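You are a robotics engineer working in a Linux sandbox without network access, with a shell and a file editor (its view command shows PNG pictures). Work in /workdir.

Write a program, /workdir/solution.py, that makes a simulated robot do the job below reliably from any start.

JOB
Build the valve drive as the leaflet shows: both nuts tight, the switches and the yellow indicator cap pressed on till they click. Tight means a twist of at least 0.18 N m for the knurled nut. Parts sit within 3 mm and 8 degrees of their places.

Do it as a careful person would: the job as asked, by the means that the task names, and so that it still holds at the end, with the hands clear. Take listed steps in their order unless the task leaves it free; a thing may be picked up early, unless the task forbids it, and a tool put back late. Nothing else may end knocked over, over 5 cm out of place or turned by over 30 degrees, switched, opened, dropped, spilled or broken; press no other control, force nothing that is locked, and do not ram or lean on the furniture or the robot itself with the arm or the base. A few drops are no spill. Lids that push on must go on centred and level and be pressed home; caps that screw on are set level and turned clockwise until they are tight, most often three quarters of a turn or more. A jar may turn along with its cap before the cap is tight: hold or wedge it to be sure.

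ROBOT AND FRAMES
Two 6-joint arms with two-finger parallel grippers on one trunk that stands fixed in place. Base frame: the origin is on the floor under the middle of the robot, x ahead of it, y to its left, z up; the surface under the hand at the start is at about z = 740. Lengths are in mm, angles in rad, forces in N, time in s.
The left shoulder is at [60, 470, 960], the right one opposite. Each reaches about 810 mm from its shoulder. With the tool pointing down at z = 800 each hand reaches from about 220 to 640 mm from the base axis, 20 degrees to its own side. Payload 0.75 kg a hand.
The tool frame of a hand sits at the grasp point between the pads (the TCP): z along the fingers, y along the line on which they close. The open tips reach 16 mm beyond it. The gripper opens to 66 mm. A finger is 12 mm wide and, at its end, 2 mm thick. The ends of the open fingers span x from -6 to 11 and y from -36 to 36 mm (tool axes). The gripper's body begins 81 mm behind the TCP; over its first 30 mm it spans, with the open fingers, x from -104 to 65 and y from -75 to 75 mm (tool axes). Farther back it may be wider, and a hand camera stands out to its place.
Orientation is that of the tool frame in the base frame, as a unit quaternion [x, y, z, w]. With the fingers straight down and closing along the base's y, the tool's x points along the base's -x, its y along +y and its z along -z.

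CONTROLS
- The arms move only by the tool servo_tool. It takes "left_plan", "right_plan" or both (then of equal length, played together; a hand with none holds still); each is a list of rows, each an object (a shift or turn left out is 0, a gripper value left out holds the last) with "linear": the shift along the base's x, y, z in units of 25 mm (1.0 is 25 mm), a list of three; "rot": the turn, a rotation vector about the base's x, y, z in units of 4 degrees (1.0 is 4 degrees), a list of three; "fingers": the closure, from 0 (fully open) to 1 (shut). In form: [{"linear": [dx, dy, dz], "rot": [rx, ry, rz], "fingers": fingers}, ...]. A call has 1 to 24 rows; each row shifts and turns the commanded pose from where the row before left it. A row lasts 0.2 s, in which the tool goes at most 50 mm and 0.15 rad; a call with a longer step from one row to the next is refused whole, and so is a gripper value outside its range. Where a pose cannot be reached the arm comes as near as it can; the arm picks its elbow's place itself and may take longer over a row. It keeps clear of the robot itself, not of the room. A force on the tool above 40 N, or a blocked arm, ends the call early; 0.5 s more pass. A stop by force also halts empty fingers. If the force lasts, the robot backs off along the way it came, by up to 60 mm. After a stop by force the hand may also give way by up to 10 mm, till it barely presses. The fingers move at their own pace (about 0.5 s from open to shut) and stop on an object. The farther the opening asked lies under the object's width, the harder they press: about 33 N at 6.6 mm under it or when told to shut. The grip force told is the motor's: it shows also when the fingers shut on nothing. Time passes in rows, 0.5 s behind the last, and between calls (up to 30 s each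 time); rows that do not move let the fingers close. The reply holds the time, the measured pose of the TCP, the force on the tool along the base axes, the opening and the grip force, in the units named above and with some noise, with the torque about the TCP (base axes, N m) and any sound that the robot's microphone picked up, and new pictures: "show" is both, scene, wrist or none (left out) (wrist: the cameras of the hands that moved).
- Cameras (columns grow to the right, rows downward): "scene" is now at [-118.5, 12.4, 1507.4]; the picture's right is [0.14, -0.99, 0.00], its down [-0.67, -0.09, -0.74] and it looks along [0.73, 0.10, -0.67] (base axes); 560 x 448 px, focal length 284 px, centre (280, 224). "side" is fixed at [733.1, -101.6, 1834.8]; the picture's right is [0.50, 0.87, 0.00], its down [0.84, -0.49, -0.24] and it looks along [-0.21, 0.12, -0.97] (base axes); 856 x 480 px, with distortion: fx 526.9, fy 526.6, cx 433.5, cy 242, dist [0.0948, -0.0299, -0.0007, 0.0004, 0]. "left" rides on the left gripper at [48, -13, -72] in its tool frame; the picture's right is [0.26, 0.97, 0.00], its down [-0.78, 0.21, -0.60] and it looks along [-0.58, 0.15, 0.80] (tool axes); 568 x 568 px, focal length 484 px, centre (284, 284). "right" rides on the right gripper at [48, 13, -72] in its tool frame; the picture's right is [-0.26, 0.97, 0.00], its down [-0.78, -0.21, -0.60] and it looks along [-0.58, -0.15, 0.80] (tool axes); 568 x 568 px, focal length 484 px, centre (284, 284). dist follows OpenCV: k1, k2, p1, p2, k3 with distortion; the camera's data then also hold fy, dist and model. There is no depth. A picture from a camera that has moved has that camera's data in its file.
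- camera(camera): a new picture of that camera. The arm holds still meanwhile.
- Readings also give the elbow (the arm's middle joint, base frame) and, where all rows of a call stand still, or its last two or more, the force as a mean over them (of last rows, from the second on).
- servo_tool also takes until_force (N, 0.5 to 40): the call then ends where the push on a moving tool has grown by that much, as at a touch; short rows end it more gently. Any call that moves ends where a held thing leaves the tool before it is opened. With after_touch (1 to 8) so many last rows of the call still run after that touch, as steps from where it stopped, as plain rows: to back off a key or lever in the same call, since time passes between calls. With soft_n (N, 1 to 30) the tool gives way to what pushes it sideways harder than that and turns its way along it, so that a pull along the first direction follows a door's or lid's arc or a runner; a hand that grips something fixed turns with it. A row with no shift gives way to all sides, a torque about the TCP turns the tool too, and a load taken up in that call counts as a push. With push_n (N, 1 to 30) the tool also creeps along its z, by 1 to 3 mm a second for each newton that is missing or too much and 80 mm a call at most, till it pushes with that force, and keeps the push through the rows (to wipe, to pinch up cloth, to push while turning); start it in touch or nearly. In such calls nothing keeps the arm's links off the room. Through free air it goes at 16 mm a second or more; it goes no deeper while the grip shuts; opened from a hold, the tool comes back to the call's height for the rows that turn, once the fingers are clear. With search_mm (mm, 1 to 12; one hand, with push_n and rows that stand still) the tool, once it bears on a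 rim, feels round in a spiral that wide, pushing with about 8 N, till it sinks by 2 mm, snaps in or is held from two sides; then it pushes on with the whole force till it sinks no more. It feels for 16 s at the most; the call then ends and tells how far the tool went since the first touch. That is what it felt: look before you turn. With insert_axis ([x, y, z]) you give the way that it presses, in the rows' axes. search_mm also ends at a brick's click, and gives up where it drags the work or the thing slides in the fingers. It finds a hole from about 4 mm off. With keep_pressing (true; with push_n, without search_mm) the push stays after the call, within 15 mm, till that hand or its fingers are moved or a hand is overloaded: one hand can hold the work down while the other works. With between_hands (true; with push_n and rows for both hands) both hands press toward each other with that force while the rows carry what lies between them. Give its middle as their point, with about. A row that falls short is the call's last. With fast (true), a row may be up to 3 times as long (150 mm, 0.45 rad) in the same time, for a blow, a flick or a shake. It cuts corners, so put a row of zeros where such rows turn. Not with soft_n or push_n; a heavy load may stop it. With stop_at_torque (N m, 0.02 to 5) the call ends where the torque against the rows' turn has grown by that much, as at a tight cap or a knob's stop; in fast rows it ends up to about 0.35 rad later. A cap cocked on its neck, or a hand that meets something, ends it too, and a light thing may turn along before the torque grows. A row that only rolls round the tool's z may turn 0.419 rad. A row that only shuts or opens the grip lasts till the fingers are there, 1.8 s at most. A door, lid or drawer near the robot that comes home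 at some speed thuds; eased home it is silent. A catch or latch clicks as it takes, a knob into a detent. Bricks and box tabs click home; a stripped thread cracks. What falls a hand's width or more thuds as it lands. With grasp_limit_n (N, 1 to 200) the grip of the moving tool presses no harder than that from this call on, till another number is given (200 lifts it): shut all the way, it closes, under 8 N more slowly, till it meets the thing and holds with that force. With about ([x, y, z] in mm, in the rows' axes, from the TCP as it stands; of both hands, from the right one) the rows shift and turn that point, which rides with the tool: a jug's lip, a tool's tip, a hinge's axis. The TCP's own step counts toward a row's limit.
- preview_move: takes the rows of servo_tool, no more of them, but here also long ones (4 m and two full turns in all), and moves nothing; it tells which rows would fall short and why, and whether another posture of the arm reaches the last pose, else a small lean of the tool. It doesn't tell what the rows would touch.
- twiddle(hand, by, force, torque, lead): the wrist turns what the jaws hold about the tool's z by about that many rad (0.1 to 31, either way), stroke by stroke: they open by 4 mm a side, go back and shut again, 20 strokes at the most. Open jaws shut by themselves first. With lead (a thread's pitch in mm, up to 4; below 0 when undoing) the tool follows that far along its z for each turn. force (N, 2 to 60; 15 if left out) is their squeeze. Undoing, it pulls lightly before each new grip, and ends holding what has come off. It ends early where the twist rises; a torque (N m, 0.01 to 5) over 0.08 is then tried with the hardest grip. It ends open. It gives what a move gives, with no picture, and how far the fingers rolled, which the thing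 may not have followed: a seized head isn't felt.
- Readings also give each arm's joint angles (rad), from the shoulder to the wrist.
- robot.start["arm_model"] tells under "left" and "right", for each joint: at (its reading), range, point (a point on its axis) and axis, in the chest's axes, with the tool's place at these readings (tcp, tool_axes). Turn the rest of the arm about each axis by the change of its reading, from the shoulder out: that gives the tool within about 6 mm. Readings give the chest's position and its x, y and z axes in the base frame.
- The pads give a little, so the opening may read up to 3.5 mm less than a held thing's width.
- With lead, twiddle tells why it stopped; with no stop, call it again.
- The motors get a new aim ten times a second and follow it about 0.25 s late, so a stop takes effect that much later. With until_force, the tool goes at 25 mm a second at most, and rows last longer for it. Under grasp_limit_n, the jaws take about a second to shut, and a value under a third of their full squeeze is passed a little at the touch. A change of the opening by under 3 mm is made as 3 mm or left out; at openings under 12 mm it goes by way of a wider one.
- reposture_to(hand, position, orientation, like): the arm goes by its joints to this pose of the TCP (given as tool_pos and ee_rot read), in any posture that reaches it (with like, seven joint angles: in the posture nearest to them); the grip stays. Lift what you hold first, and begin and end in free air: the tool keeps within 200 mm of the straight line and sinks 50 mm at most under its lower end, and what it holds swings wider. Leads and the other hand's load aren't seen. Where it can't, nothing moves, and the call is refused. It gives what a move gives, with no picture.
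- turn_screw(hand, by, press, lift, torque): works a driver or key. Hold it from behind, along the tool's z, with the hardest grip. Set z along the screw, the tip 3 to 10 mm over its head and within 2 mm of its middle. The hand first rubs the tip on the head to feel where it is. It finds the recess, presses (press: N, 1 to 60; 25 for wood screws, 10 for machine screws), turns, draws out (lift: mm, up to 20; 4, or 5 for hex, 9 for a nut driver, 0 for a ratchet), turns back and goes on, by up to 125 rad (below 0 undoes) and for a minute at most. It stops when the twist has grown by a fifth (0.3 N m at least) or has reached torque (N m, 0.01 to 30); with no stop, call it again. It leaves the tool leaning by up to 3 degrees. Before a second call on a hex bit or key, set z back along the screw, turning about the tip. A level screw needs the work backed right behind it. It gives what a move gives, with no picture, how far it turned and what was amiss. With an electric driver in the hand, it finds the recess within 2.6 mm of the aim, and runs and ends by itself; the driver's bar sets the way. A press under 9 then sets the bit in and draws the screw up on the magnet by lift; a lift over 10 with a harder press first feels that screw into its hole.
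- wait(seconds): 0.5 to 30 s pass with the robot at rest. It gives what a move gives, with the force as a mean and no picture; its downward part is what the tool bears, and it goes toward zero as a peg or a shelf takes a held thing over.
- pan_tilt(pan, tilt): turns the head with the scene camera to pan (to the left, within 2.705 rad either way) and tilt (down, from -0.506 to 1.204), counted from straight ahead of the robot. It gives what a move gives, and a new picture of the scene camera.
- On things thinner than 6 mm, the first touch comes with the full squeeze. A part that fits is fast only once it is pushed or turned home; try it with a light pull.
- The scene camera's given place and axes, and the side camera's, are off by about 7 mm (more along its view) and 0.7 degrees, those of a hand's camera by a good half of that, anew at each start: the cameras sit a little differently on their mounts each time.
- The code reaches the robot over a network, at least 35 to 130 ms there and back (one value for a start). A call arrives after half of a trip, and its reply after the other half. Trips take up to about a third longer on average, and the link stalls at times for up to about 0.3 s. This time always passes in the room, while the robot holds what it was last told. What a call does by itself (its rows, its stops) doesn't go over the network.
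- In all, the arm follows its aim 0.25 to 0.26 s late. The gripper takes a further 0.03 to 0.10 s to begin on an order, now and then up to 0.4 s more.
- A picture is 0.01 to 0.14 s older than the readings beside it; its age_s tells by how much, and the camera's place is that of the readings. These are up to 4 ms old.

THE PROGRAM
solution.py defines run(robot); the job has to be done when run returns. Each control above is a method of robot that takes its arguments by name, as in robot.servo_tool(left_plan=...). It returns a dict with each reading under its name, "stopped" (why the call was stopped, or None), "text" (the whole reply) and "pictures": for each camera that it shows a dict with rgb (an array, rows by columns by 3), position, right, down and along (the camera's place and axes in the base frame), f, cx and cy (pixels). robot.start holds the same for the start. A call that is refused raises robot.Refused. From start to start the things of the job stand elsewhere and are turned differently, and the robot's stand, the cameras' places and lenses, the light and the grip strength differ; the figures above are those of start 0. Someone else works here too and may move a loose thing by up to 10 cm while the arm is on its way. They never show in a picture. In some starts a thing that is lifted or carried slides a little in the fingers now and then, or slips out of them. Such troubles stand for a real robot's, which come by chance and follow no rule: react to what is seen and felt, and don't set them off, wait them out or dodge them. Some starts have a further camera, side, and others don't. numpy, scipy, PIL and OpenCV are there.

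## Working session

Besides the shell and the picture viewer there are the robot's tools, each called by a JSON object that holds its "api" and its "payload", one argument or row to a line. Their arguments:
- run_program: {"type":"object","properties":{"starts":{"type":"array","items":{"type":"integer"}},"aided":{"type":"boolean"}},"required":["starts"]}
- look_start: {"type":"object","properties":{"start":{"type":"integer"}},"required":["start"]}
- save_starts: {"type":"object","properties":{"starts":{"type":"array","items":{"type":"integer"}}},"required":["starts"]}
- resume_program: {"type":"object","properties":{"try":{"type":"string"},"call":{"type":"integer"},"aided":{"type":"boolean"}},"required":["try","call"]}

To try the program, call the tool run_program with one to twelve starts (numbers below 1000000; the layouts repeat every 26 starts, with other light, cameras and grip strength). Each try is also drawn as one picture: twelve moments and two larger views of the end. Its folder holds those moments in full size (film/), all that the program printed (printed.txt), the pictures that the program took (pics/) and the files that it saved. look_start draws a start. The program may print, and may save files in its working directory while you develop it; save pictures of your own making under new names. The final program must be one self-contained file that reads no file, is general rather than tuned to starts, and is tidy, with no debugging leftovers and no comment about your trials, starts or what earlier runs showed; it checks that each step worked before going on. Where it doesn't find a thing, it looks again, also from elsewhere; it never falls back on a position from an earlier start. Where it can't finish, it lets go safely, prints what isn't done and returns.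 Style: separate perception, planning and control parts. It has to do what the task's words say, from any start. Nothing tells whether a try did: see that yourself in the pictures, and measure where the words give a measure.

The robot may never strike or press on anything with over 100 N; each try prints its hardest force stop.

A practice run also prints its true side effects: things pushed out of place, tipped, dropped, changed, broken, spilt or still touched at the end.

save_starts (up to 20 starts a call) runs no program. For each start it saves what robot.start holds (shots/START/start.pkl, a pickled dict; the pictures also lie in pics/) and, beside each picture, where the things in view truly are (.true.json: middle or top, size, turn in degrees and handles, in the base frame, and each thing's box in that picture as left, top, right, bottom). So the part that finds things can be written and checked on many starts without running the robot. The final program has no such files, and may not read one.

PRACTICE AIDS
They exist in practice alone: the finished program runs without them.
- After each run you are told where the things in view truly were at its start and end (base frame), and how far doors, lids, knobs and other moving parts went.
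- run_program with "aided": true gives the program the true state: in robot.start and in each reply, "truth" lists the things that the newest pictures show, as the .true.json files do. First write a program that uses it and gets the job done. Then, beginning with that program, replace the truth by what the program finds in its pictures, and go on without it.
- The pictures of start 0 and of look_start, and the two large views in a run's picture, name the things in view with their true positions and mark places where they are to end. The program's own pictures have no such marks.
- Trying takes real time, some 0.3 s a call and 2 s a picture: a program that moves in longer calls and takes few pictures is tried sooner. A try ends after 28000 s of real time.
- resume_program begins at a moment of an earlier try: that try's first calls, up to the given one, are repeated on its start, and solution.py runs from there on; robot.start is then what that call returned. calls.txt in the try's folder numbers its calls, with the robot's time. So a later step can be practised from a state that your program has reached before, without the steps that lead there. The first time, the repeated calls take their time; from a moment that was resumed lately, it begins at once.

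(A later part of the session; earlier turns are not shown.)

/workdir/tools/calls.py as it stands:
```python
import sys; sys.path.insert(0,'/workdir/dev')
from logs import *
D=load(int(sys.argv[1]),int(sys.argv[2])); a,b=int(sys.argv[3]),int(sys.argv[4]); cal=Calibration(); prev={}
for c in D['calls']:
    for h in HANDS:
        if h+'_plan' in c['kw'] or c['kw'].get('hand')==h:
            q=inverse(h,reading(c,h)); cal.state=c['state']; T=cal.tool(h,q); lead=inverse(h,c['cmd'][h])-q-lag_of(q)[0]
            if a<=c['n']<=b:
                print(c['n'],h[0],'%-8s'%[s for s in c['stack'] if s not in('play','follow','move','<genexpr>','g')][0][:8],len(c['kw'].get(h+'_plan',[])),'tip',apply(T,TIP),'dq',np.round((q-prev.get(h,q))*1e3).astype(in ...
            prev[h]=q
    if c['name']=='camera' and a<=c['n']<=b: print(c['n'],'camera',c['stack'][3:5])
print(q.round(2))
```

View /tmp/m.png

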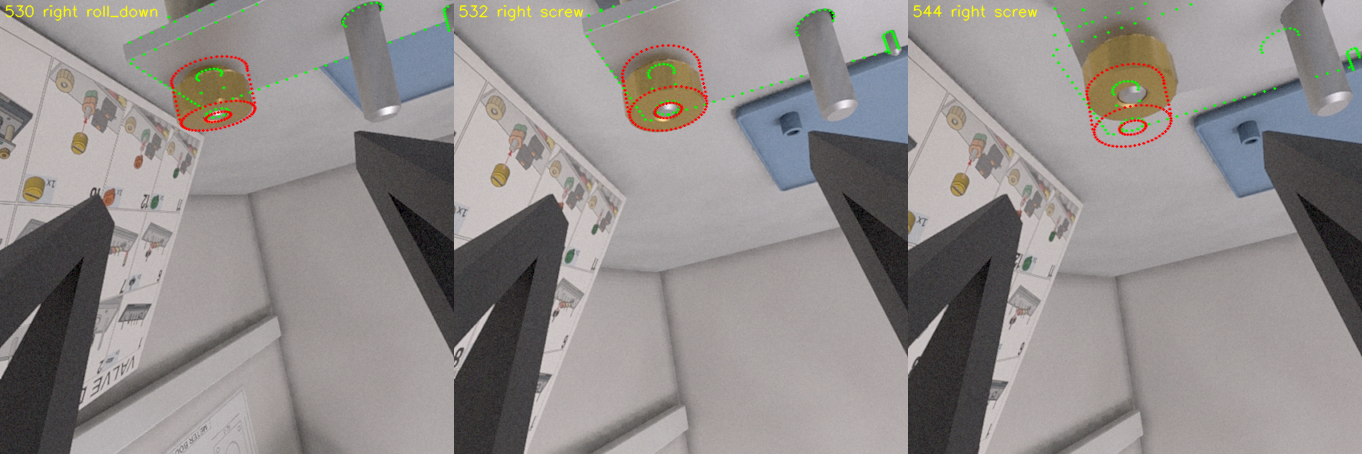

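View /tmp/m2.png

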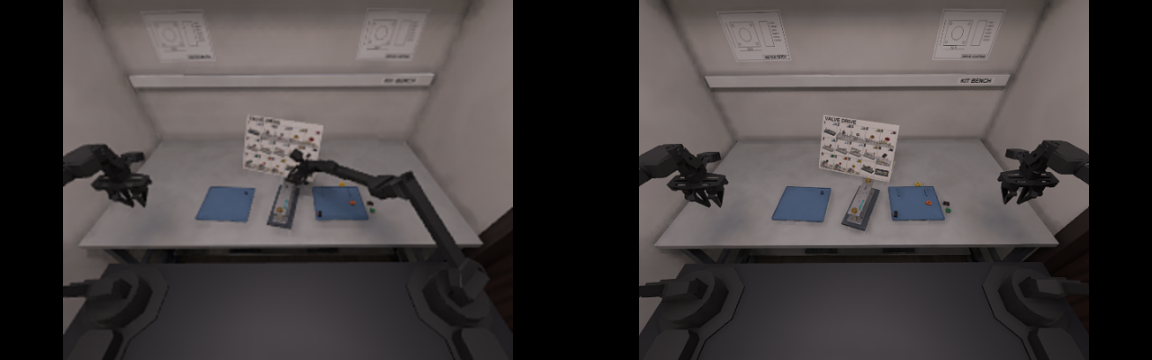

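```bash
cd /workdir; for s in 30; do echo "--- $s"; awk '/== nut/{f=1} /== switch/{f=0} f' runs/025_start$s/notes.txt | grep -v "casting 0 True\|casting 8\|in hand\|lower\|File\|~~\|\^\^" | cut -c1-120 | sed 's/  */ /g' | awk '$1<260 || $1>330'; done; for s in 40; do echo "--- $s"; awk '/== nut/{f=1} /== switch/{f=0} f' runs/025_start$s/notes.txt | grep -v "casting 0 True\|casting 8\|in hand\|lower\|File\|~~\|\^\^" | cut -c1-120 | sed 's/  */ /g' | awk '$1>325'; done
```

```text
--- 30
239 336s == nut
239 336s transfer right True lean 24.37 [ 625.9 -238.2 752.1]
241 341s look [ 2.4 -1.2 -0.3 -2. 9.7 -0.1] 0.89
241 341s SETBACK the nut cannot be gripped as planned
241 341s transfer right True lean 28.28 [ 626.4 -239.7 751.7]
243 344s look [-1.2 -0.7 -0.5 2.1 -9.2 -0. ] 0.89
247 349s closed 24.60 26 [-0.6 -0.7 0.1 -0.1 -0. -0.2]
255 357s aim 0 [ 1.2 -0.1 11.9 -0.2 0.1 -0.3]
257 360s helped [-1.1 -0.5 -0.6 0.2 0.3 0. ] [6.2 5.6 7.7]
332 505s seen 0.62 [-0.2 -0.2 -0. 0. 0.1 0. ]
336 516s turned 216.00 0.80 0.01 [-8.2 -8.8 3.8] [-1.4 0.2 -0.7 -0.3 0.3 0.3] 
339 520s seen 0.70 [-0. 0. -0.2 0.1 -0.4 -0. ]
344 531s turned 216.00 0.00 0.01 [-13.1 -15.8 4.4] [-1.4 0.2 2.2 0. 0.3 -0.2] 
347 536s seen 0.75 [-0. 0.1 -0.5 -0.2 -0.2 0. ]
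351 540s turned 7.57 0.00 -0.24 [-13.5 -13.1 0. ] [ 0.3 -1.1 4. -0.2 -0.1 0. ] stopped in row 3 (right hand): the t
352 542s snug 0.47 23.80
356 545s seen 0.76 [-0.1 -0. -0.4 -0.4 -0.1 0. ]
358 548s turned 12.56 0.00 -0.17 [-12.9 -13.9 -2.9] [ 1.2 -2.2 -0.4 -0. 0. 0. ] stopped in row 4 (right hand): the 
359 550s snug 0.43 24.10
361 553s == nut
361 553s transfer right False lean 8.02 [ 478.5 -382.2 752.2]
364 559s look [-0.4 0.5 -0.7 -3.8 3.2 -0.1] 0.92
368 564s closed 24.60 26 [-0.2 0.1 -0.7 0.1 0.2 0.1]
375 575s down 1.50 [-1.5 1. -0.6 0.3 -0. 0.1]
376 576s down 4.00 [-0.8 0.6 -2.3 0.2 -0. -0. ]
380 580s transfer left True lean 44.06 [390.2 -36.8 746.6]
385 593s look [-1.6 -1.8 0.3 0.3 0. 0. ] 0.92
390 598s closed 24.10 26 [ 0.8 -0. 0.9 0.1 -0.4 0.6]
394 604s casting 0 False 0.67 13.81 [-1. -0.7 -0.3 0. 0.1 -0.1]
398 607s aim 0 [-0.5 0.7 11.1 0.1 -0.2 0.1]
404 614s casting 0 False 0.87 27.99 [ 0.1 0.5 -0.3 0.1 -0. -0.1]
404 614s seen 0.62 [0.4 0.2 0.2 0.1 0.1 0. ]
404 614s stroke left 24.00 48.00 52.00
406 616s casting 0 False 0.83 29.48 [-0.1 0.1 -0.3 0.1 -0. -0.1]
406 616s seen 0.65 [-0. -0.1 -0.2 0.3 0.2 0. ]
406 616s roll 7.20 2.50
423 652s casting 0 False 0.87 29.80 [-0. -0. -0. 0. -0. -0.1]
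423 652s seen 0.58 [ 0.2 -0.1 1.2 0.3 0.1 0. ]
423 652s roll 7.10 2.50
438 687s casting 0 False 0.87 28.94 [-0.1 0.2 -0.1 0. -0. -0.1]
438 687s seen 0.66 [ 0.1 -0.1 0.3 0.2 0. 0. ]
438 687s roll 6.20 3.70
453 723s casting 0 False 0.93 27.58 [ 0.1 0.1 -0.3 0.1 -0. -0.1]
453 723s seen 0.60 [0.3 0.1 0.5 0.1 0.1 0. ]
453 723s roll 5.49 3.70
468 758s seen 0.64 [ 0.2 -0.1 0.5 0.1 0.2 0. ]
468 758s roll 4.71 3.70
485 795s casting 0 False 0.87 19.56 [-0. -0.2 -0. 0. 0. -0. ]
485 795s seen 0.63 [ 0.1 -0. 0.7 0.1 -0. -0. ]
485 795s roll 4.21 3.70
502 833s casting 0 False 0.89 17.89 [-0. -0.1 0.1 -0. -0. -0. ]
502 833s seen 0.66 [ 0.1 -0.1 0.7 0.1 0.1 0. ]
502 833s roll 3.64 4.90
517 872s seen 0.36 [ 0.3 0.1 0.9 0.1 -0.2 -0. ]
517 872s roll 2.39 6.00
534 914s seen 0.59 [ 0.5 -0. 1.5 0. 0.1 0. ]
534 914s roll 2.60 6.00
535 915s surprise [ 3.5 13.6 -30. -38.7 5.7 37.6] [ 2.8 -2.9 0.8]
551 955s seen 0.36 [ 0.3 0.2 1.1 0. -0.2 -0. ]
551 955s roll 1.35 6.00
568 996s casting 0 False 0.79 19.17 [ 0.2 0.2 -0.1 0. 0. 0.1]
568 996s seen 0.60 [ 0.5 0.2 1.8 -0. 0.1 -0. ]
574 1004s turned 24.00 1.86 -0.09 [-11.2 5.1 1.6] [ 1.4 -1.5 1.5 -0.2 -0.4 -0.3] 
578 1009s casting 0 False 0.85 18.07 [-0.1 0.3 -0.1 0. 0. 0.1]
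578 1009s seen 0.62 [ 0.3 0.3 0.1 -0.1 0.2 -0. ]
582 1014s turned 24.00 1.83 -0.01 [-12.2 7.1 2. ] [ 0.9 -0.8 0.3 -0.5 -0.5 0.1] 
586 1019s casting 0 False 0.89 17.83 [-0.1 0.3 -0.2 0. 0. 0. ]
586 1019s seen 0.62 [ 0.3 0.3 -0.2 0.1 0.2 0. ]
590 1025s turned 24.00 1.60 -0.18 [-16.3 10. 4.2] [ 0.5 0.3 0.1 0. -0.5 -0.3] 
594 1030s casting 0 False 0.80 17.62 [ 0. 0.1 0. -0. -0. 0. ]
594 1030s seen 0.61 [0.3 0.1 0.3 0. 0.1 0. ]
598 1036s turned 24.00 1.84 -0.08 [-13.5 7. 2. ] [ 1.1 -0.5 -0.4 -0.1 -0.3 -0.3] 
602 1041s casting 0 False 0.89 18.85 [-0. -0.1 0.1 -0. -0. 0. ]
602 1041s seen 0.60 [0.2 0.2 0.1 0.1 0.1 0. ]
607 1048s turned 24.00 1.89 0.01 [-18.1 11.4 2.7] [ 0.9 -0.3 0.5 0.1 -0.2 -0.4] 
611 1053s casting 0 False 0.90 19.07 [-0.1 0.2 -0.1 0. 0. 0. ]
611 1053s seen 0.62 [ 0.2 0.4 -0.2 0. 0.1 0. ]
616 1059s turned 24.00 1.56 -0.30 [-16.9 10.2 3.1] [ 0.6 -0.1 -0.3 0.3 -0.3 -0.4] 
620 1064s casting 0 False 0.91 18.23 [-0.1 0.1 -0.2 0. 0. 0. ]
620 1064s seen 0.62 [0.1 0.3 0. 0.1 0.1 0. ]
624 1070s turned 24.00 1.50 -0.13 [-15.2 8. 3.5] [ 1. -0.6 0.3 0. -0.3 -0.3] 
628 1075s casting 0 False 0.91 19.68 [-0. 0.2 -0.1 0. 0. 0. ]
628 1075s seen 0.64 [ 0.2 0.4 -0. 0. 0.2 0. ]
632 1080s turned 24.00 1.38 -0.25 [-13.2 6.8 3.2] [ 0.9 -1. 0.1 0.2 -0.6 -0.4] 
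636 1085s casting 0 False 0.91 19.25 [ 0.2 0. -0.1 0. 0. 0.1]
636 1085s seen 0.64 [0.3 0.3 0.1 0.1 0.2 0. ]
642 1093s turned 24.00 1.42 -0.20 [-14.7 8.5 3.4] [ 0.6 0.5 -0.3 0.2 -0.2 -0.3] 
646 1098s casting 0 False 0.77 15.50 [-0.3 1.1 -0.1 0. 0. 0.4]
646 1098s seen 0.61 [ 0.7 1.2 -0.4 -0.2 -0. 0. ]
650 1103s turned 24.00 0.92 -0.01 [-13.8 7.2 0.8] [ 0.7 -0.3 -0.4 0.1 -0.6 -0.3] 
654 1108s casting 0 False 0.85 17.01 [-0.3 1.1 0. -0. 0. 0.3]
654 1108s seen 0.64 [ 0.9 1. 0. -0.1 0. -0. ]
659 1115s turned 24.00 0.86 -0.22 [-0.1 -0.1 2.8] [ 1.2 -0.2 0.6 -0.3 -0.5 -0.2] 
663 1120s casting 0 False 0.83 17.62 [-0.2 1.2 -0.1 0. 0. 0.3]
663 1120s seen 0.62 [ 0.8 1.2 0. -0.2 0.1 -0. ]
668 1128s turned 24.00 0.80 -0.14 [-11.3 5.8 2.1] [ 0.7 0.1 -0.1 -0.1 -0.7 -0.2] 
672 1133s casting 0 False 0.80 18.01 [-0.3 1.2 -0.2 0. 0. 0.3]
672 1133s seen 0.64 [ 0.8 1.1 -0.1 -0.2 0.1 -0. ]
677 1139s turned 24.00 0.58 -0.20 [-16.1 10.6 3.8] [ 0.6 0.1 -1.2 0.3 -0.3 -0.1] 
681 1144s casting 0 False 0.84 19.84 [ 0.1 0.5 -0.1 0. 0. 0.6]
681 1144s seen 0.63 [ 0.8 0.8 0.1 -0.2 0.2 -0. ]
685 1150s turned 24.00 0.61 -0.20 [-8.6 3.1 1.8] [ 1.4 -0.8 1.2 0.1 -0.7 -0.1] 
689 1155s casting 0 False 0.86 17.21 [-0.3 0.9 0. -0. 0. 0.4]
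689 1155s seen 0.63 [ 0.7 0.9 0.1 -0.1 0. -0. ]
693 1160s turned 24.00 0.60 -0.22 [-14.5 6.4 2.5] [ 0.6 0. 0.4 -0.1 -0.3 -0.2] 
697 1165s casting 0 False 0.89 18.14 [-0.2 1.2 -0.1 0. 0. 0.3]
697 1165s seen 0.62 [ 0.9 1. -0.1 -0.2 0. -0. ]
701 1171s turned 24.00 0.37 -0.16 [-11.5 6.7 3.4] [ 0.9 -0.5 1.1 -0.2 -0.7 -0.1] 
705 1175s casting 0 False 0.83 17.69 [-0.3 0.7 -0.3 0. 0.1 0.4]
705 1175s seen 0.60 [ 0.6 1. -0.1 -0.1 -0. 0. ]
711 1183s turned 24.00 0.17 -0.24 [-16.3 9.2 3.7] [ 0.6 0.5 -0.7 0.5 -0.1 -0.5] 
715 1188s casting 0 False 0.82 19.36 [ 0. 0.3 -0.2 0. 0. 0.6]
715 1188s seen 0.62 [ 0.6 0.8 0.2 -0.2 0.1 -0. ]
719 1193s turned 24.00 0.25 -0.26 [-12.8 6.4 1.5] [ 0.7 -0. 0. 0.1 -0.3 -0.1] 
723 1198s casting 0 False 0.87 18.53 [-0.2 0.9 -0. 0. 0. 0.3]
723 1198s seen 0.62 [ 0.7 0.9 0.1 -0.1 0.2 -0. ]
728 1204s turned 24.00 0.22 -0.17 [-3.8 1.3 1.8] [ 0.6 -0.1 -0.3 -0.2 -0.5 -0.5] 
732 1209s casting 0 False 0.83 19.56 [-0.2 1.1 -0.1 0. 0. 0.3]
732 1209s seen 0.61 [ 0.6 1. 0.1 -0.3 0.1 -0. ]
736 1215s turned 24.00 0.21 -0.19 [ 1.3 -1.3 0.5] [ 0.6 0.3 0.6 -0. -0.6 -0.5] 
740 1220s casting 0 False 0.87 17.30 [-0.2 0.8 -0.2 0. 0. 0.3]
740 1220s seen 0.61 [ 0.6 0.9 -0.2 0. 0. 0. ]
746 1227s turned 24.00 0.00 -0.26 [-11.7 4.8 1. ] [ 0.8 -0.2 0.4 -0.2 -0.6 -0.4] 
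750 1232s casting 0 False 0.86 18.30 [-0.4 1.1 -0. -0. 0. 0.3]
750 1232s seen 0.62 [ 0.7 0.9 -0.1 -0.2 0.1 -0. ]
754 1237s turned 24.00 0.00 -0.16 [-12.1 5. 0.9] [ 0.9 -0.1 1. -0.1 -0.5 -0.2] 
758 1242s casting 0 False 0.90 19.01 [-0.1 0.8 0. -0. 0. 0.3]
758 1242s seen 0.63 [ 0.7 0.8 0. -0.1 0.1 -0. ]
764 1249s turned 24.00 0.03 -0.17 [-14. 7.9 1.4] [ 0.3 0.8 -1.6 0.2 -0.1 0.2] 
768 1254s casting 0 False 0.82 16.75 [-0.2 0.9 -0.1 0. 0. 0.3]
768 1254s seen 0.58 [ 0.7 0.9 -0.2 -0.1 0. -0. ]
772 1260s turned 24.00 0.00 -0.24 [-12.5 6.9 2.2] [ 0.9 -0.6 1.5 -0.1 -0.4 -0.2] 
776 1265s casting 0 False 0.89 18.78 [-0.2 0.9 -0. 0. 0. 0.2]
776 1265s seen 0.59 [ 0.6 0.8 -0.2 -0.2 0.1 -0. ]
782 1272s turned 24.00 0.00 -0.12 [-13.3 6.9 3. ] [ 0.7 0.1 0.7 -0.4 -0.6 0. ] 
786 1277s casting 0 False 0.83 17.67 [-0.3 0.9 -0.2 0. 0. 0.2]
786 1277s seen 0.61 [ 0.6 1. -0.5 -0.2 0.1 -0. ]
792 1284s turned 23.45 0.00 -0.06 [12. -7.7 0.4] [ 1.2 -0.1 1.1 -0.7 0.1 0. ] stopped in row 5 (left hand): the tor
793 1286s snug 0.05 23.20
798 1291s casting 0 False 0.64 17.83 [-1. 5.5 -0.1 0. 0. 1.7]
798 1291s seen 0.61 [ 1.3 8.1 -0.4 -0. -0.3 0. ]
804 1298s SETBACK the fingers did not close on the nut
806 1301s stroke left 24.00 48.00 52.00
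808 1303s casting 0 False 0.73 20.47 [-1.2 5.7 -0. 0. 0. 1.7]
808 1303s seen 0.67 [ 2. 7.7 -0.8 -0.1 -0.6 0. ]
814 1310s SETBACK the fingers did not close on the nut
816 1313s stroke left 24.00 48.00 52.00
818 1315s casting 0 False 0.66 20.70 [-1. 5.8 0. 0. 0. 1.8]
818 1315s seen 0.62 [ 1.1 8.8 -0.2 0.2 0.1 0. ]
824 1322s SETBACK the fingers did not close on the nut
825 1324s stroke left 24.00 48.00 52.00
828 1327s casting 0 False 0.60 18.02 [-1.2 6. 0.2 0. 0. 1.7]
828 1327s seen 0.66 [ 1.6 8.4 -0.4 0.2 -0.3 -0. ]
834 1333s SETBACK the fingers did not close on the nut
836 1336s stroke left 24.00 48.00 52.00
838 1339s casting 0 False 0.66 23.67 [-0.3 5.9 0. -0. 0.1 1.9]
838 1339s seen 0.67 [ 1.7 8.7 -0.4 0.1 -0. -0. ]
844 1345s SETBACK the fingers did not close on the nut
846 1348s Traceback (most recent call last):
 if step not in B.room.fitted: B.carry_out(step)
 if self.advance(step):
 if len(last)>4 or sum('not found' in n for n in last): raise RuntimeError('setbacks')
RuntimeError: setbacks

--- 40
326 536s down 4.00 [ 1.4 1.2 -0.4 0.4 -0.3 -0. ]
330 540s transfer left True lean 40.45 [396.9 -93.8 746.9]
334 549s look [ 1.3 -0.1 -0.1 0.9 0.5 0. ] 0.81
337 553s closed 24.80 26 [ 0.1 -0.4 0.3 -0. -0.2 -0.2]
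341 559s casting 0 False 0.66 24.42 [ 0.1 -0.4 0.8 -0.1 -0.1 0.1]
345 563s aim 0 [-1.5 -0.9 12.3 -0.1 0.2 0.1]
347 566s helped [ 0.8 1.2 1.1 -0.1 -0.2 0.2] [ 5.2 -3.5 6.7]
352 571s casting 0 False 0.88 27.20 [-0. -0.1 -0. -0. 0. 0. ]
352 571s seen 0.64 [ 0.6 0.7 0.3 -0.1 0.7 -0. ]
352 571s stroke left 42.00 40.00 48.00
354 574s seen 0.65 [ 0.4 0.9 0.2 -0.3 0.4 -0. ]
354 574s roll 7.20 2.50
370 610s casting 0 False 0.81 22.44 [ 0.2 0.2 -0.1 0. 0. 0.1]
370 610s seen 0.66 [ 0.6 1. 0.6 -0.3 0.3 -0. ]
370 610s roll 5.31 2.50
385 645s casting 0 False 0.76 16.38 [ 0.5 0.1 -0.1 0. 0. 0.1]
385 645s seen 0.61 [ 0.5 1.2 -0.1 -0.1 0.5 -0. ]
385 645s roll 2.74 2.50
400 682s casting 0 False 0.74 18.66 [ 0.1 0.4 0.2 -0. -0. 0.1]
400 682s seen 0.67 [ 0.6 1.1 0.9 -0.2 0.7 -0. ]
400 682s roll 1.13 2.50
416 717s casting 0 False 0.69 16.53 [ 0.2 1.5 -0.1 0. 0. 0.5]
416 717s seen 0.62 [ 0.8 2.6 -0.3 -0.5 0.5 -0. ]
416 717s roll 0 2.50
431 752s casting 0 False 0.61 15.64 [-0.5 4.4 -0.1 0. 0.1 0.9]
431 752s seen 0.66 [ 0.1 6.3 -0.5 0. 0.8 0. ]
431 752s roll 0 2.50
433 755s casting 0 False 0.81 20.36 [ 0.1 3.2 -0.1 0.1 0.1 1.2]
433 755s seen 0.69 [-0.1 5.7 -0. -0.2 0.8 -0. ]
439 761s SETBACK the fingers did not close on the nut
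441 764s stroke left 42.00 40.00 48.00
443 766s casting 0 False 0.81 19.43 [ 0.9 1.9 -0.4 0. 0. 0.8]
443 766s seen 0.57 [ 0.2 3.6 0.2 -0.7 0.6 -0. ]
448 774s turned 14.83 0 -0.09 [-11.5 8.5 -3. ] [ 2.2 3. -0.3 0.1 -0. 0. ] stopped in row 4 (left hand): the torq
449 775s snug 0.31 23.80
454 781s casting 0 False 0.82 23.19 [ 1.1 1.8 -0.2 0.1 -0. 0.7]
454 781s seen 0.61 [ 0.2 3.2 0.6 -0.5 0.6 -0. ]
459 788s turned 22.30 0 -0.12 [-3. 3.7 0.1] [ 2.4 1.7 0.3 -0.4 -0.3 0. ] stopped in row 5 (left hand): the torque 
460 790s snug 0.21 24.40
```

```bash
cd /workdir; f(){ awk -v a=$2 -v b=$3 '$1>=a && $1<=b' runs/025_start$1/notes.txt | grep -v "casting 0 True\|File\|~~\|\^\^" | cut -c1-130 | sed 's/  */ /g'; }; echo 31; f 31 434 490; echo 40; f 40 461 520; python3 tools/shots.py 25 31 464,466,476,479 0.7 4; cp /tmp/m.png /tmp/a.png;  python3 tools/shots.py 25 40 467,469,479,44 0.7 4; python3 -c "
import cv2,numpy as np
cv2.imwrite('/tmp/m.png',np.vstack([cv2.imread('/tmp/a.png'),cv2.imread('/tmp/m.png')]))"
```

```text
31
434 744s == switch
434 744s transfer right True lean 30.42 [ 397.8 -280.9 745.6]
439 753s look [-0.6 2.2 -0.5 -0.4 -0.2 -0.2] 0.83
443 758s closed 27.00 28 [ 1.4 0.2 0.2 0. -0.4 -0. ]
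445 760s in hand 0.76 [ 0.2 -0.3 0.6 -0.2 0.2 0.2] 27.00
447 765s in hand 0.78 [ 0.5 -0.3 0.4 -0.5 1.1 0.1] 27.00
448 767s lower 12.50 [-1. -0.7 10.2 -0.1 0.2 0. ] [-9.9 -7.2 3.6] 
449 767s in hand 0.77 [ 0.4 -0.2 0.2 -0.6 0.6 0. ] 27.00
451 769s aim 0 [-0.3 0.7 12.7 -0. 0. -0.1]
452 770s lower -0.50 [ 0.8 0.5 2.3 0.3 -0.1 -0.1] [-9.7 -5. 3.7] 
453 771s lower -2.00 [ 0.7 0.3 0.1 0.3 -0.2 -0. ] [-9.1 -5.5 4.4] 
454 773s push 14 [ 0.4 0. -0.5 -0.4 -0.4 0.1] [ 2.1 1.1 18.6] False 
455 775s push 21 [ 0.6 0.3 -1.3 -0.5 -0.4 -0.1] [ 4.9 6.7 23.9] True 
460 781s seen 0.83 [1.1 0.6 0.1 0.2 0.5 0.6]
460 781s == switch
460 781s transfer left True lean 39.19 [469. 531. 752.3]
464 790s SETBACK the switch is not where it was
474 805s transfer left True lean 44.91 [282. 434. 753.7]
476 813s SETBACK the switch is not where it was
476 813s transfer left True lean 45.89 [283.3 527. 753.8]
479 824s SETBACK the switch is not where it was
479 824s SETBACK no hand can bring the switch to its seat
488 851s SETBACK the left hand was stopped on its way
488 851s Traceback (most recent call last):
40
462 793s == switch
462 793s transfer right False lean 39.95 [ 490.2 -208.7 750.4]
467 803s SETBACK the switch is not where it was
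477 820s transfer right False lean 39.89 [ 487.9 -208. 750.8]
479 826s SETBACK the switch is not where it was
489 845s transfer right False lean 39.85 [ 488. -208.4 750.6]
491 851s look [ 2.7 0.5 0.6 -0.6 0.9 -0.6] 0.87
495 856s closed 26.80 28 [ 0.6 -0.8 0.4 -0.1 0.3 -0.3]
497 858s in hand 0.83 [-0.2 -0.1 0.1 0.4 -0.1 0.1] 26.80
500 865s in hand 0.89 [-0.5 -0.1 0.6 0.4 -0.8 0.1] 26.80
502 868s down 1.50 [-0.3 0.3 0.6 0.2 0. -0. ]
506 871s transfer left True lean 40.49 [394.7 90.4 746.3]
510 882s look [ 0.8 1.7 -1.6 0.3 -0.1 0.4] 0.92
515 888s closed 27.10 28 [ 1.1 -0.6 -0.5 -0.1 -0.7 -0. ]
517 889s in hand 0.85 [-1.1 0.1 0.8 -0.3 -0.9 -0.2] 27.10
519 895s in hand 0.87 [-0.8 0. 0.6 -0.2 -0.1 -0.1] 27.10
520 897s lower 12.50 [-1.3 0.3 11.5 0.3 0.1 -0.2] [ 3.1 -1.5 2.2] 
```

View /tmp/m.png

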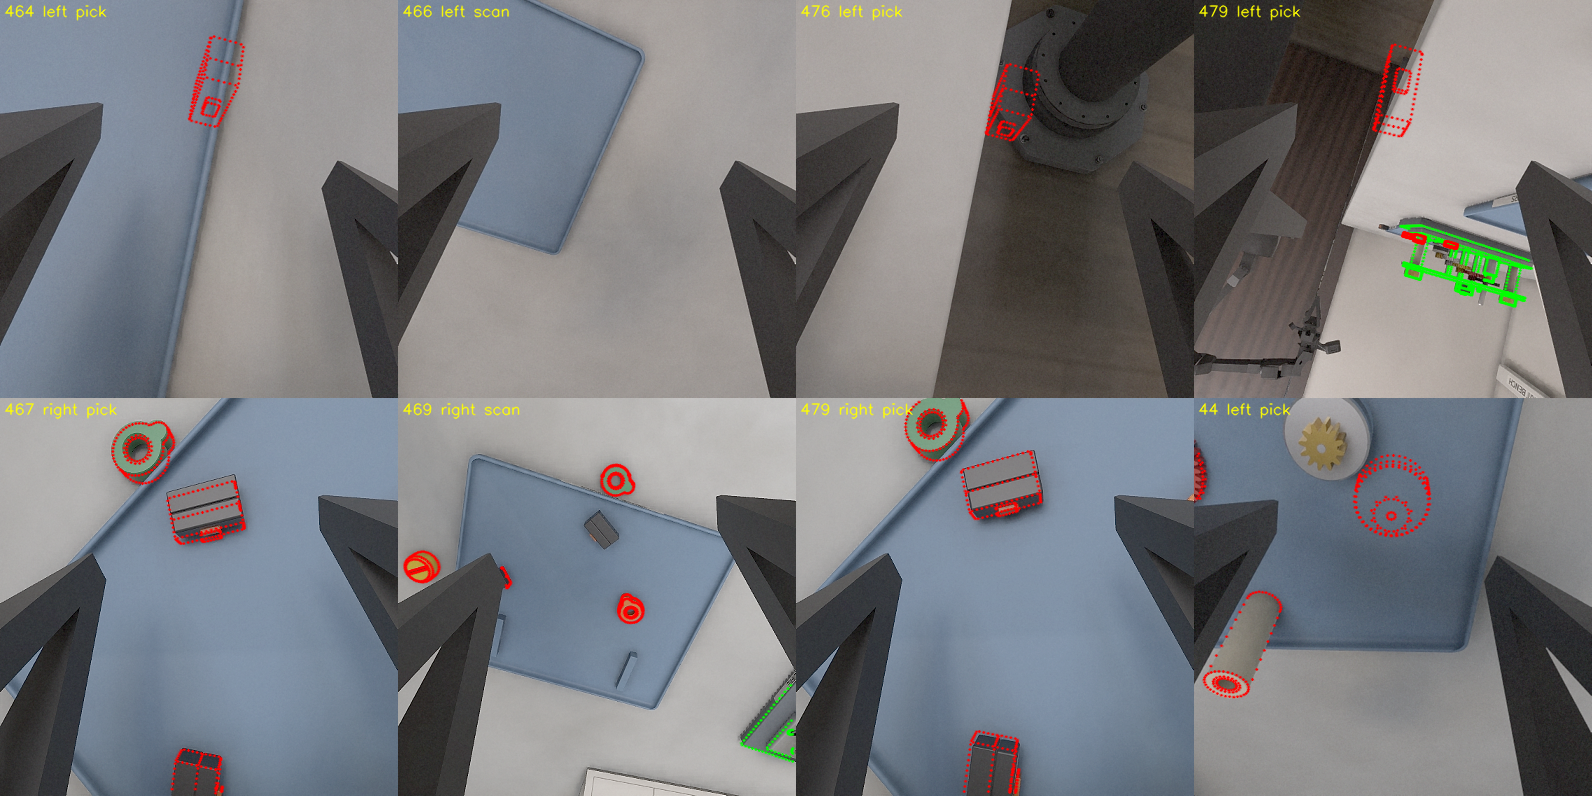

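```bash
cd /workdir; f(){ awk -v a=$2 -v b=$3 '$1>=a && $1<=b' runs/025_start$1/notes.txt | grep -v "casting 0 True\|File\|~~\|\^\^" | cut -c1-130 | sed 's/  */ /g'; }; echo 43; f 43 56 135; f 43 232 290;  echo 44; f 44 176 250 | grep -v "in hand"; 
```

```text
43
57 91s in hand 0.84 [-0.1 0.2 -1.1 -0.2 0.3 0. ] 26.70
59 95s in hand 0.86 [-0. 0.3 -1.3 -0.4 0.1 0.1] 26.70
60 98s lower 11.00 [-2. 0.3 10.7 0.2 -0. 0.2] [ 0.4 -2.2 3.1] 
61 98s in hand 0.83 [-0.1 0.2 -1.2 -0.2 0.2 0. ] 26.70
63 100s aim 0 [-1.2 1. 8.4 0.2 0.4 0.2]
64 102s lower -2.00 [-0.1 0.4 -0.5 -0. 0.1 0.1] [-3.8 5. 5.7] 
68 106s seen 0.85 [-0.5 0.1 -0.4 0.1 -0.3 -0. ]
68 106s == white gear
68 106s SETBACK no hand can bring the white gear to its seat
86 150s SETBACK no hand can bring the white gear to its seat
104 189s SETBACK no hand can bring the white gear to its seat
124 230s transfer left True lean 12.11 [550.2 381.5 752.5]
126 233s look [-0.3 1.7 0.9 -0.1 -0.4 0. ] 0.94
129 237s closed 10.00 11 [-0. -0.2 0.2 -0. -0. 0.1]
131 239s in hand 0.83 [-0.2 0.1 -0.2 -0. -0.2 0. ] 10.00
133 242s in hand 0.52 [-0.3 0.1 0. 0. -0. -0. ] 10.00
134 244s lower 43.00 [-1.7 1.1 41.5 0.3 0.3 -0.1] [-1.4 1.6 3.1] 
135 244s in hand 0.46 [-0.3 0.2 0.1 -0. 0.1 0. ] 10.00
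232 366s helped [-0.7 1.2 59.6 0.3 0.2 0.2] [ 3. -4.2 3.8]
233 367s lower 56.00 [-0.3 0.1 54.8 -0. 0. -0. ] [ 1.7 -3.2 3.1] 
234 370s lower -2.00 [ 0.2 0.6 -1.1 0. -0.1 0. ] [-0.3 0.5 4.9] 
238 374s seen 0.86 [ 0.5 -0.3 -0.3 0.1 -0.4 -0. ]
238 374s == sleeve
238 374s transfer left True lean 44.08 [496.9 348.1 771.1]
240 379s look [ 0.8 7. -0.2 0.6 0.1 0. ] 0.87
243 383s closed 17.00 18 [ 0.4 0.3 -1.2 0.1 -0. -0.1]
245 384s in hand 0.62 [ 0.5 -0.3 -0.6 0.4 2.8 -0.3] 17.00
247 390s in hand 0.71 [-1.4 -0.1 0.4 0.3 0.2 -0.2] 17.00
247 390s casting 0 False 0.00 0.00 [0. 0. 0. 0. 0. 0.]
247 390s casting 8 False 0.00 0.00 [0. 0. 0. 0. 0. 0.]
248 392s lower 77.00 [-2.5 2. 74.7 0.5 0.2 -0.1] [-14.7 9.9 -0.1] 
249 392s in hand 0.70 [-1.1 -0.3 -0. 0.5 0.6 -0.5] 17.00
249 392s casting 0 False 0.00 0.00 [0. 0. 0. 0. 0. 0.]
249 392s casting 8 False 0.00 0.00 [0. 0. 0. 0. 0. 0.]
251 394s aim 0 [-1.3 1. 70.9 0.2 0.1 -0. ]
252 395s lower 64.00 [ 0.8 -0.8 69.6 -0.2 -0.6 -0.3] [-12.8 7.4 4. ] 
253 397s helped [-1.9 2.9 59.1 0.7 -0. -0.5] [-6.3 3.2 7.6]
254 398s lower 56.00 [-0.9 2.2 57.1 0.3 0.5 0. ] [-7.1 5.2 4.6] 
255 401s lower -2.00 [ 1.1 -1.2 4.7 -0.2 -0.1 0. ] [ 0.1 -0.6 5.3] 
256 402s helped [ 1.1 -0.5 1.8 0.1 -0.3 0.1] [ 17.8 -13.8 6.3]
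259 406s casting 0 False 0.74 17.23 [ 0.7 0.1 0.4 -0. -0.1 0.1]
259 406s seen 0.79 [ 2.8 -2. -1.1 -0.4 -0.8 0. ]
259 406s SETBACK the sleeve is not in its place
259 406s transfer right True lean 39.91 [596.6 -10.4 788.9]
263 416s look [ 0.3 1.1 -0.7 0.8 0.2 0. ] 0.87
268 421s closed 17.00 18 [-1.1 -0.7 -2. -0.1 -0.1 -0. ]
270 424s in hand 0.65 [ 0.4 -0.2 -1.6 -0.2 0. 0.1] 17.00
272 426s in hand 0.72 [ 0.5 -0.2 -1.7 -0.2 1.1 0.1] 17.00
272 426s casting 0 False 0.00 0.00 [0. 0. 0. 0. 0. 0.]
272 426s casting 8 False 0.00 0.00 [0. 0. 0. 0. 0. 0.]
273 428s lower 77.00 [-0.4 0.1 76. -0.2 0.1 0.2] [19.3 14.1 -2.1] 
274 428s in hand 0.71 [ 0.5 -0.2 -1.7 -0.1 1. 0.1] 17.00
274 428s casting 0 False 0.00 0.00 [0. 0. 0. 0. 0. 0.]
274 428s casting 8 False 0.00 0.00 [0. 0. 0. 0. 0. 0.]
274 428s aim 0 [-0.6 0.1 76. -0.1 0.1 0.3]
275 430s lower 64.00 [ 1. -1.8 61.9 -0.4 0.3 -0. ] [3.2 1.9 3.8] 
276 432s lower 56.00 [ 1.1 -1.6 55.9 -0.1 0. 0. ] [18.4 12.4 -2.4] 
277 435s lower -2.00 [ 1.6 -1.2 -0.8 -0. 0. -0.5] [-1.5 -2.9 7.8] 
280 438s seen 0.78 [ 0.9 2.9 -1.4 1. -0.4 -0. ]
280 438s SETBACK the sleeve is not in its place
280 438s transfer right True lean 41.11 [595.9 -6.4 788.6]
282 441s look [ 0.3 -0.4 -0. -0.5 0.2 -0. ] 0.87
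286 446s closed 16.70 18 [ 0.4 0.3 0.2 -0. -0.1 0. ]
288 448s in hand 0.71 [ 1.2 -0.1 -1.5 -0.2 1.7 0.2] 16.70
290 450s in hand 0.71 [ 1.2 -0.1 -1.5 -0.3 1.6 0.2] 16.70
290 450s casting 0 False 0.00 0.00 [0. 0. 0. 0. 0. 0.]
290 450s casting 8 False 0.00 0.00 [0. 0. 0. 0. 0. 0.]
44
176 255s look [ 1.4 1.8 -0.6 0.2 0.5 0. ] 0.87
180 260s closed 16.60 18 [-0.7 0.3 -0.6 -0. 0.3 1. ]
184 266s casting 0 False 0.00 0.00 [0. 0. 0. 0. 0. 0.]
184 266s casting 8 False 0.00 0.00 [0. 0. 0. 0. 0. 0.]
185 268s lower 77.00 [-0.5 1.2 78.5 0.2 -0.2 0.2] [ 0.9 -1.6 1.9] 
186 268s casting 0 False 0.00 0.00 [0. 0. 0. 0. 0. 0.]
186 268s casting 8 False 0.00 0.00 [0. 0. 0. 0. 0. 0.]
188 270s aim 0 [ 0.1 -0.5 77.2 -0.1 -0.4 -0.2]
189 272s lower 64.00 [ 1.1 -0.5 68.8 -0.3 -0.6 -0. ] [-3. 3.1 3. ] 
190 273s helped [-2.3 1.3 57.9 -0.1 0.5 0.5] [0.3 0.3 6.5]
191 276s lower -2.00 [ 6.7 -6.3 32.3 -3. -1.4 1.2] [-20.1 13.7 22.9] 
192 277s helped [ 6.4 -5.9 32.7 -3.1 -1.4 1.5] [-0.6 -0.5 12.4]
193 280s lower 82.00 [ 0.5 2. 83.3 0.2 -0. 0.3] [ 1.8 -2.4 -6.4] 
194 282s lower 77.00 [ 2.3 -1.2 84.2 -0.4 -0.8 -0.2] [ 0.5 -0.3 3.3] 
195 282s casting 0 False 0.00 0.00 [0. 0. 0. 0. 0. 0.]
195 282s casting 8 False 0.00 0.00 [0. 0. 0. 0. 0. 0.]
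197 284s aim 1 [ 0.8 1.2 75.5 0. -0.4 0.4]
198 285s lower 64.00 [ 0.8 -0.7 66.4 -0.1 -0.4 0. ] [-8. 6.8 2.8] 
199 287s lower 56.00 [ 0.5 -0.5 58.9 -0.2 -0.4 -0.2] [ 4.1 -3.1 3.3] 
200 289s lower -2.00 [ 7.1 -6.5 31.9 -2.9 -1.4 1. ] [-8.1 5.3 3.5] stopped in row 8 (left hand): the force on the tool passed i
201 291s helped [ 6.8 -5.9 31.9 -3.2 -1.1 1.2] [-4.1 3.6 16.6]
202 294s lower 82.00 [ 1.4 7. 41.1 1. 1.5 0.7] [ 4.5 -4.1 0.1] stopped in row 13 (left hand): the force on the tool passed 
204 297s lower 77.00 [ 2.1 2.1 78.5 0.3 0.1 0.1] [ 5.7 -4.7 -5.4] 
205 297s casting 0 False 0.00 0.00 [0. 0. 0. 0. 0. 0.]
205 297s casting 8 False 0.00 0.00 [0. 0. 0. 0. 0. 0.]
207 299s aim 2 [-0.6 2.1 72.7 0.4 0.5 -0.3]
208 302s lower 64.00 [ 2.1 -0.3 70.5 -0.5 -0.2 -0.3] [-10.2 8.5 6.3] 
209 303s helped [ 2. 0.1 70.4 -0.1 -0.4 -0.4] [ 7.1 -6.8 10.5]
210 306s lower 82.00 [ 0.1 -0.4 83.1 0. -0.2 -0. ] [ 7.7 -7.8 -5.3] 
211 307s lower 77.00 [-0.6 -0.4 76. 0.1 0.1 0. ] [-3. 3.2 2.8] 
212 307s casting 0 False 0.00 0.00 [0. 0. 0. 0. 0. 0.]
212 307s casting 8 False 0.00 0.00 [0. 0. 0. 0. 0. 0.]
212 307s aim 3 [ 0.4 0.3 75.8 0.4 0.3 0. ]
213 309s lower 64.00 [ 0.8 -0.9 70.6 -0.2 -0.5 -0.2] [ 1. -2.4 4.5] 
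214 311s helped [ 0.8 -0.4 70.6 -0.1 -0.6 -0.4] [-3. 4.5 11.8]
215 313s lower 82.00 [-0. -1. 85.4 -0.3 -0.2 -0.5] [ 4.7 -3.7 -4.7] 
216 314s lower 77.00 [-0.3 1. 76.7 0.2 0. -0. ] [-1.7 1.6 2.7] 
217 314s casting 0 False 0.00 0.00 [0. 0. 0. 0. 0. 0.]
217 314s casting 8 False 0.00 0.00 [0. 0. 0. 0. 0. 0.]
219 317s aim 4 [-0.6 1.1 76.5 -0.2 -0.2 -0.3]
220 318s lower 64.00 [ 0.8 0.7 70.2 -0. -0.5 -0.1] [-7.8 6.9 5.7] 
221 320s helped [ 0.8 0.2 70.2 -0.1 -0.5 -0.1] [ 8.3 -8.1 11. ]
222 322s lower 82.00 [ 0.1 0.3 83.8 -0. -0. 0.2] [ 2.3 -1.4 -5.3] 
223 324s lower 77.00 [ 0.5 0.3 80.6 -0.3 -0. 0.2] [-3.3 4.3 2. ] 
224 324s casting 0 False 0.00 0.00 [0. 0. 0. 0. 0. 0.]
224 324s casting 8 False 0.00 0.00 [0. 0. 0. 0. 0. 0.]
226 326s aim 5 [ 0. -2. 75.6 -0. -0. 0. ]
227 327s lower 64.00 [ 0.1 -0.8 70.3 -0.1 -0.4 -0.3] [-9.2 9.4 8.3] 
228 329s helped [ 0. -0.4 70.3 0.1 -0.7 -0.5] [ 3.1 -3.2 11.3]
229 331s lower 82.00 [-0.9 -1.6 86.4 -0.1 -0.1 -0.3] [ 0.6 -0.1 -4.2] 
230 332s lower 77.00 [ 1.2 1.6 78.1 0.1 0.1 -0.1] [ 13.7 -14. -4.6] 
231 332s casting 0 False 0.00 0.00 [0. 0. 0. 0. 0. 0.]
231 332s casting 8 False 0.00 0.00 [0. 0. 0. 0. 0. 0.]
233 334s aim 6 [ 2.2 2.6 78.1 0.1 0.4 -0.1]
234 337s lower 64.00 [-0.2 -0.1 70.2 0. -0.3 -0.4] [-2.9 2.5 5.1] 
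235 339s helped [-0.4 0.2 70.3 0.1 -0.2 -0.3] [ 3.8 -2.5 10.5]
236 341s lower 82.00 [-0.7 -0.5 85.1 0.1 0.2 -0.2] [ 1.6 -1.2 -5. ] 
237 343s lower 77.00 [-0.4 0.6 76.8 0.1 -0. -0.1] [-2.2 2.8 1.7] 
238 343s casting 0 False 0.00 0.00 [0. 0. 0. 0. 0. 0.]
238 343s casting 8 False 0.00 0.00 [0. 0. 0. 0. 0. 0.]
238 343s aim 7 [-2.2 0.8 76.5 0.3 -0.2 -0.1]
239 345s lower 64.00 [-0.4 -0.7 70.2 0.2 -0.4 -0.1] [-2.3 1.7 6.3] 
240 346s helped [-0.7 -0.4 70.1 0.5 -0.4 -0.3] [ 1.6 -0.1 12. ]
241 349s lower 82.00 [-0.9 -0.2 85.2 0.2 0.2 -0.1] [ 2.6 -1.3 -5.1] 
242 350s lower 97.30 [-1.3 -0.5 99.5 0.2 0.1 0.2] [ 4.5 -3.3 -5.6] 
242 350s SETBACK the sleeve does not go onto its seat
247 358s down 1.50 [-0.2 -2. -2. -0.3 0.3 -0.3]
248 359s down 4.00 [-0. -2.2 -2. -0.3 0. -0.4]
```

```bash
cd /workdir; f(){ awk -v a=$2 -v b=$3 '$1>=a && $1<=b' runs/025_start$1/notes.txt | grep -v "casting 0 True\|File\|~~\|\^\^" | cut -c1-130 | sed 's/  */ /g'; }; echo 37; f 37 118 175; python3 tools/calls.py 25 37 124 132 | cut -c1-170; python3 tools/shots.py 25 37 125,134,138,142 0.7 4; cp /tmp/m.png /tmp/a.png;  python3 tools/shots.py 25 43 62,68,255,259 0.7 4; python3 -c "
import cv2,numpy as np
cv2.imwrite('/tmp/m.png',np.vstack([cv2.imread('/tmp/a.png'),cv2.imread('/tmp/m.png')]))"
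```

```text
37
118 173s lower 16.00 [-0.9 0.3 15.2 0.1 0.1 0. ] [-6.5 6. 2.1] 
119 174s lower 8.00 [-0.3 -0.1 8.4 0.1 0.1 -0. ] [ 1.4 -0.9 3.6] 
120 175s lower -2.00 [-0.3 -0.5 -0.2 0.1 0.1 -0.1] [ 0.5 -0.6 7.5] 
124 179s seen 0.93 [ 0.3 -0.2 -0.5 0.3 -0.2 -0. ]
124 179s == output wheel
124 179s transfer left True lean 1.30 [586.8 287.7 778.4]
126 183s look [-0.2 -7.2 -1.7 -0. 2. -0. ] 0.91
130 191s at grasp [-4. -9.4 2.5 -0.3 0.4 -0.9] [-7.2 0.3 8.5]
131 192s SETBACK the fingers did not get round the output wheel
131 192s transfer left True lean 0.76 [586. 280.5 776.9]
133 195s SETBACK the output wheel is not where it was
171 248s transfer right True lean 14.06 [541.2 -87.8 771.9]
175 257s SETBACK the output wheel is not where it was
124 camera ['check_on_casting', 'advance']
125 l travel   11 tip [586.  289.8 819.7] dq [-423   -6  119    3 -159  418] lead [ 1 17 -1 -2  2  0] F [-7  2  1] 65.6  
126 camera ['inspect', 'pick']
127 l pick     3 tip [586.8 277.9 811.5] dq [ 16  55 -78   9  46   4] lead [ -4  24 -10   1   6   0] F [-14   4   3] 18.4  
128 l pick     4 tip [584.6 270.6 781.5] dq [ 10  41  24  10 -66  -1] lead [-17  26   5 -10   2   1] F [ 4 -4  6] 19.2  
129 l settle   1 tip [584.3 270.8 781.2] dq [ 0  1  0  1  1 -1] lead [-19  27   2 -13   8   0] F [-1 -3  7] 19.2  
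130 l settle   1 tip [581.8 271.1 780.5] dq [ 2  4 -4 -2 14 -1] lead [-23  25   7 -14  -5   1] F [-7  0  8] 19.2  
131 l pick     5 tip [588.2 285.1 819.7] dq [-23 -49 -40 -12  85   0] lead [ -2 -17  -4  -5   0   3] F [ 4 -1 -5] 18.4  
132 l travel   7 tip [587.3 281.5 820.2] dq [  2  -8  14   3  -8 520] lead [  0 -15   7   1  -1   3] F [10 -3 -4] 66.0  
[-0.  -0.4  2.1 -0.1  1.4 -0.1]
```

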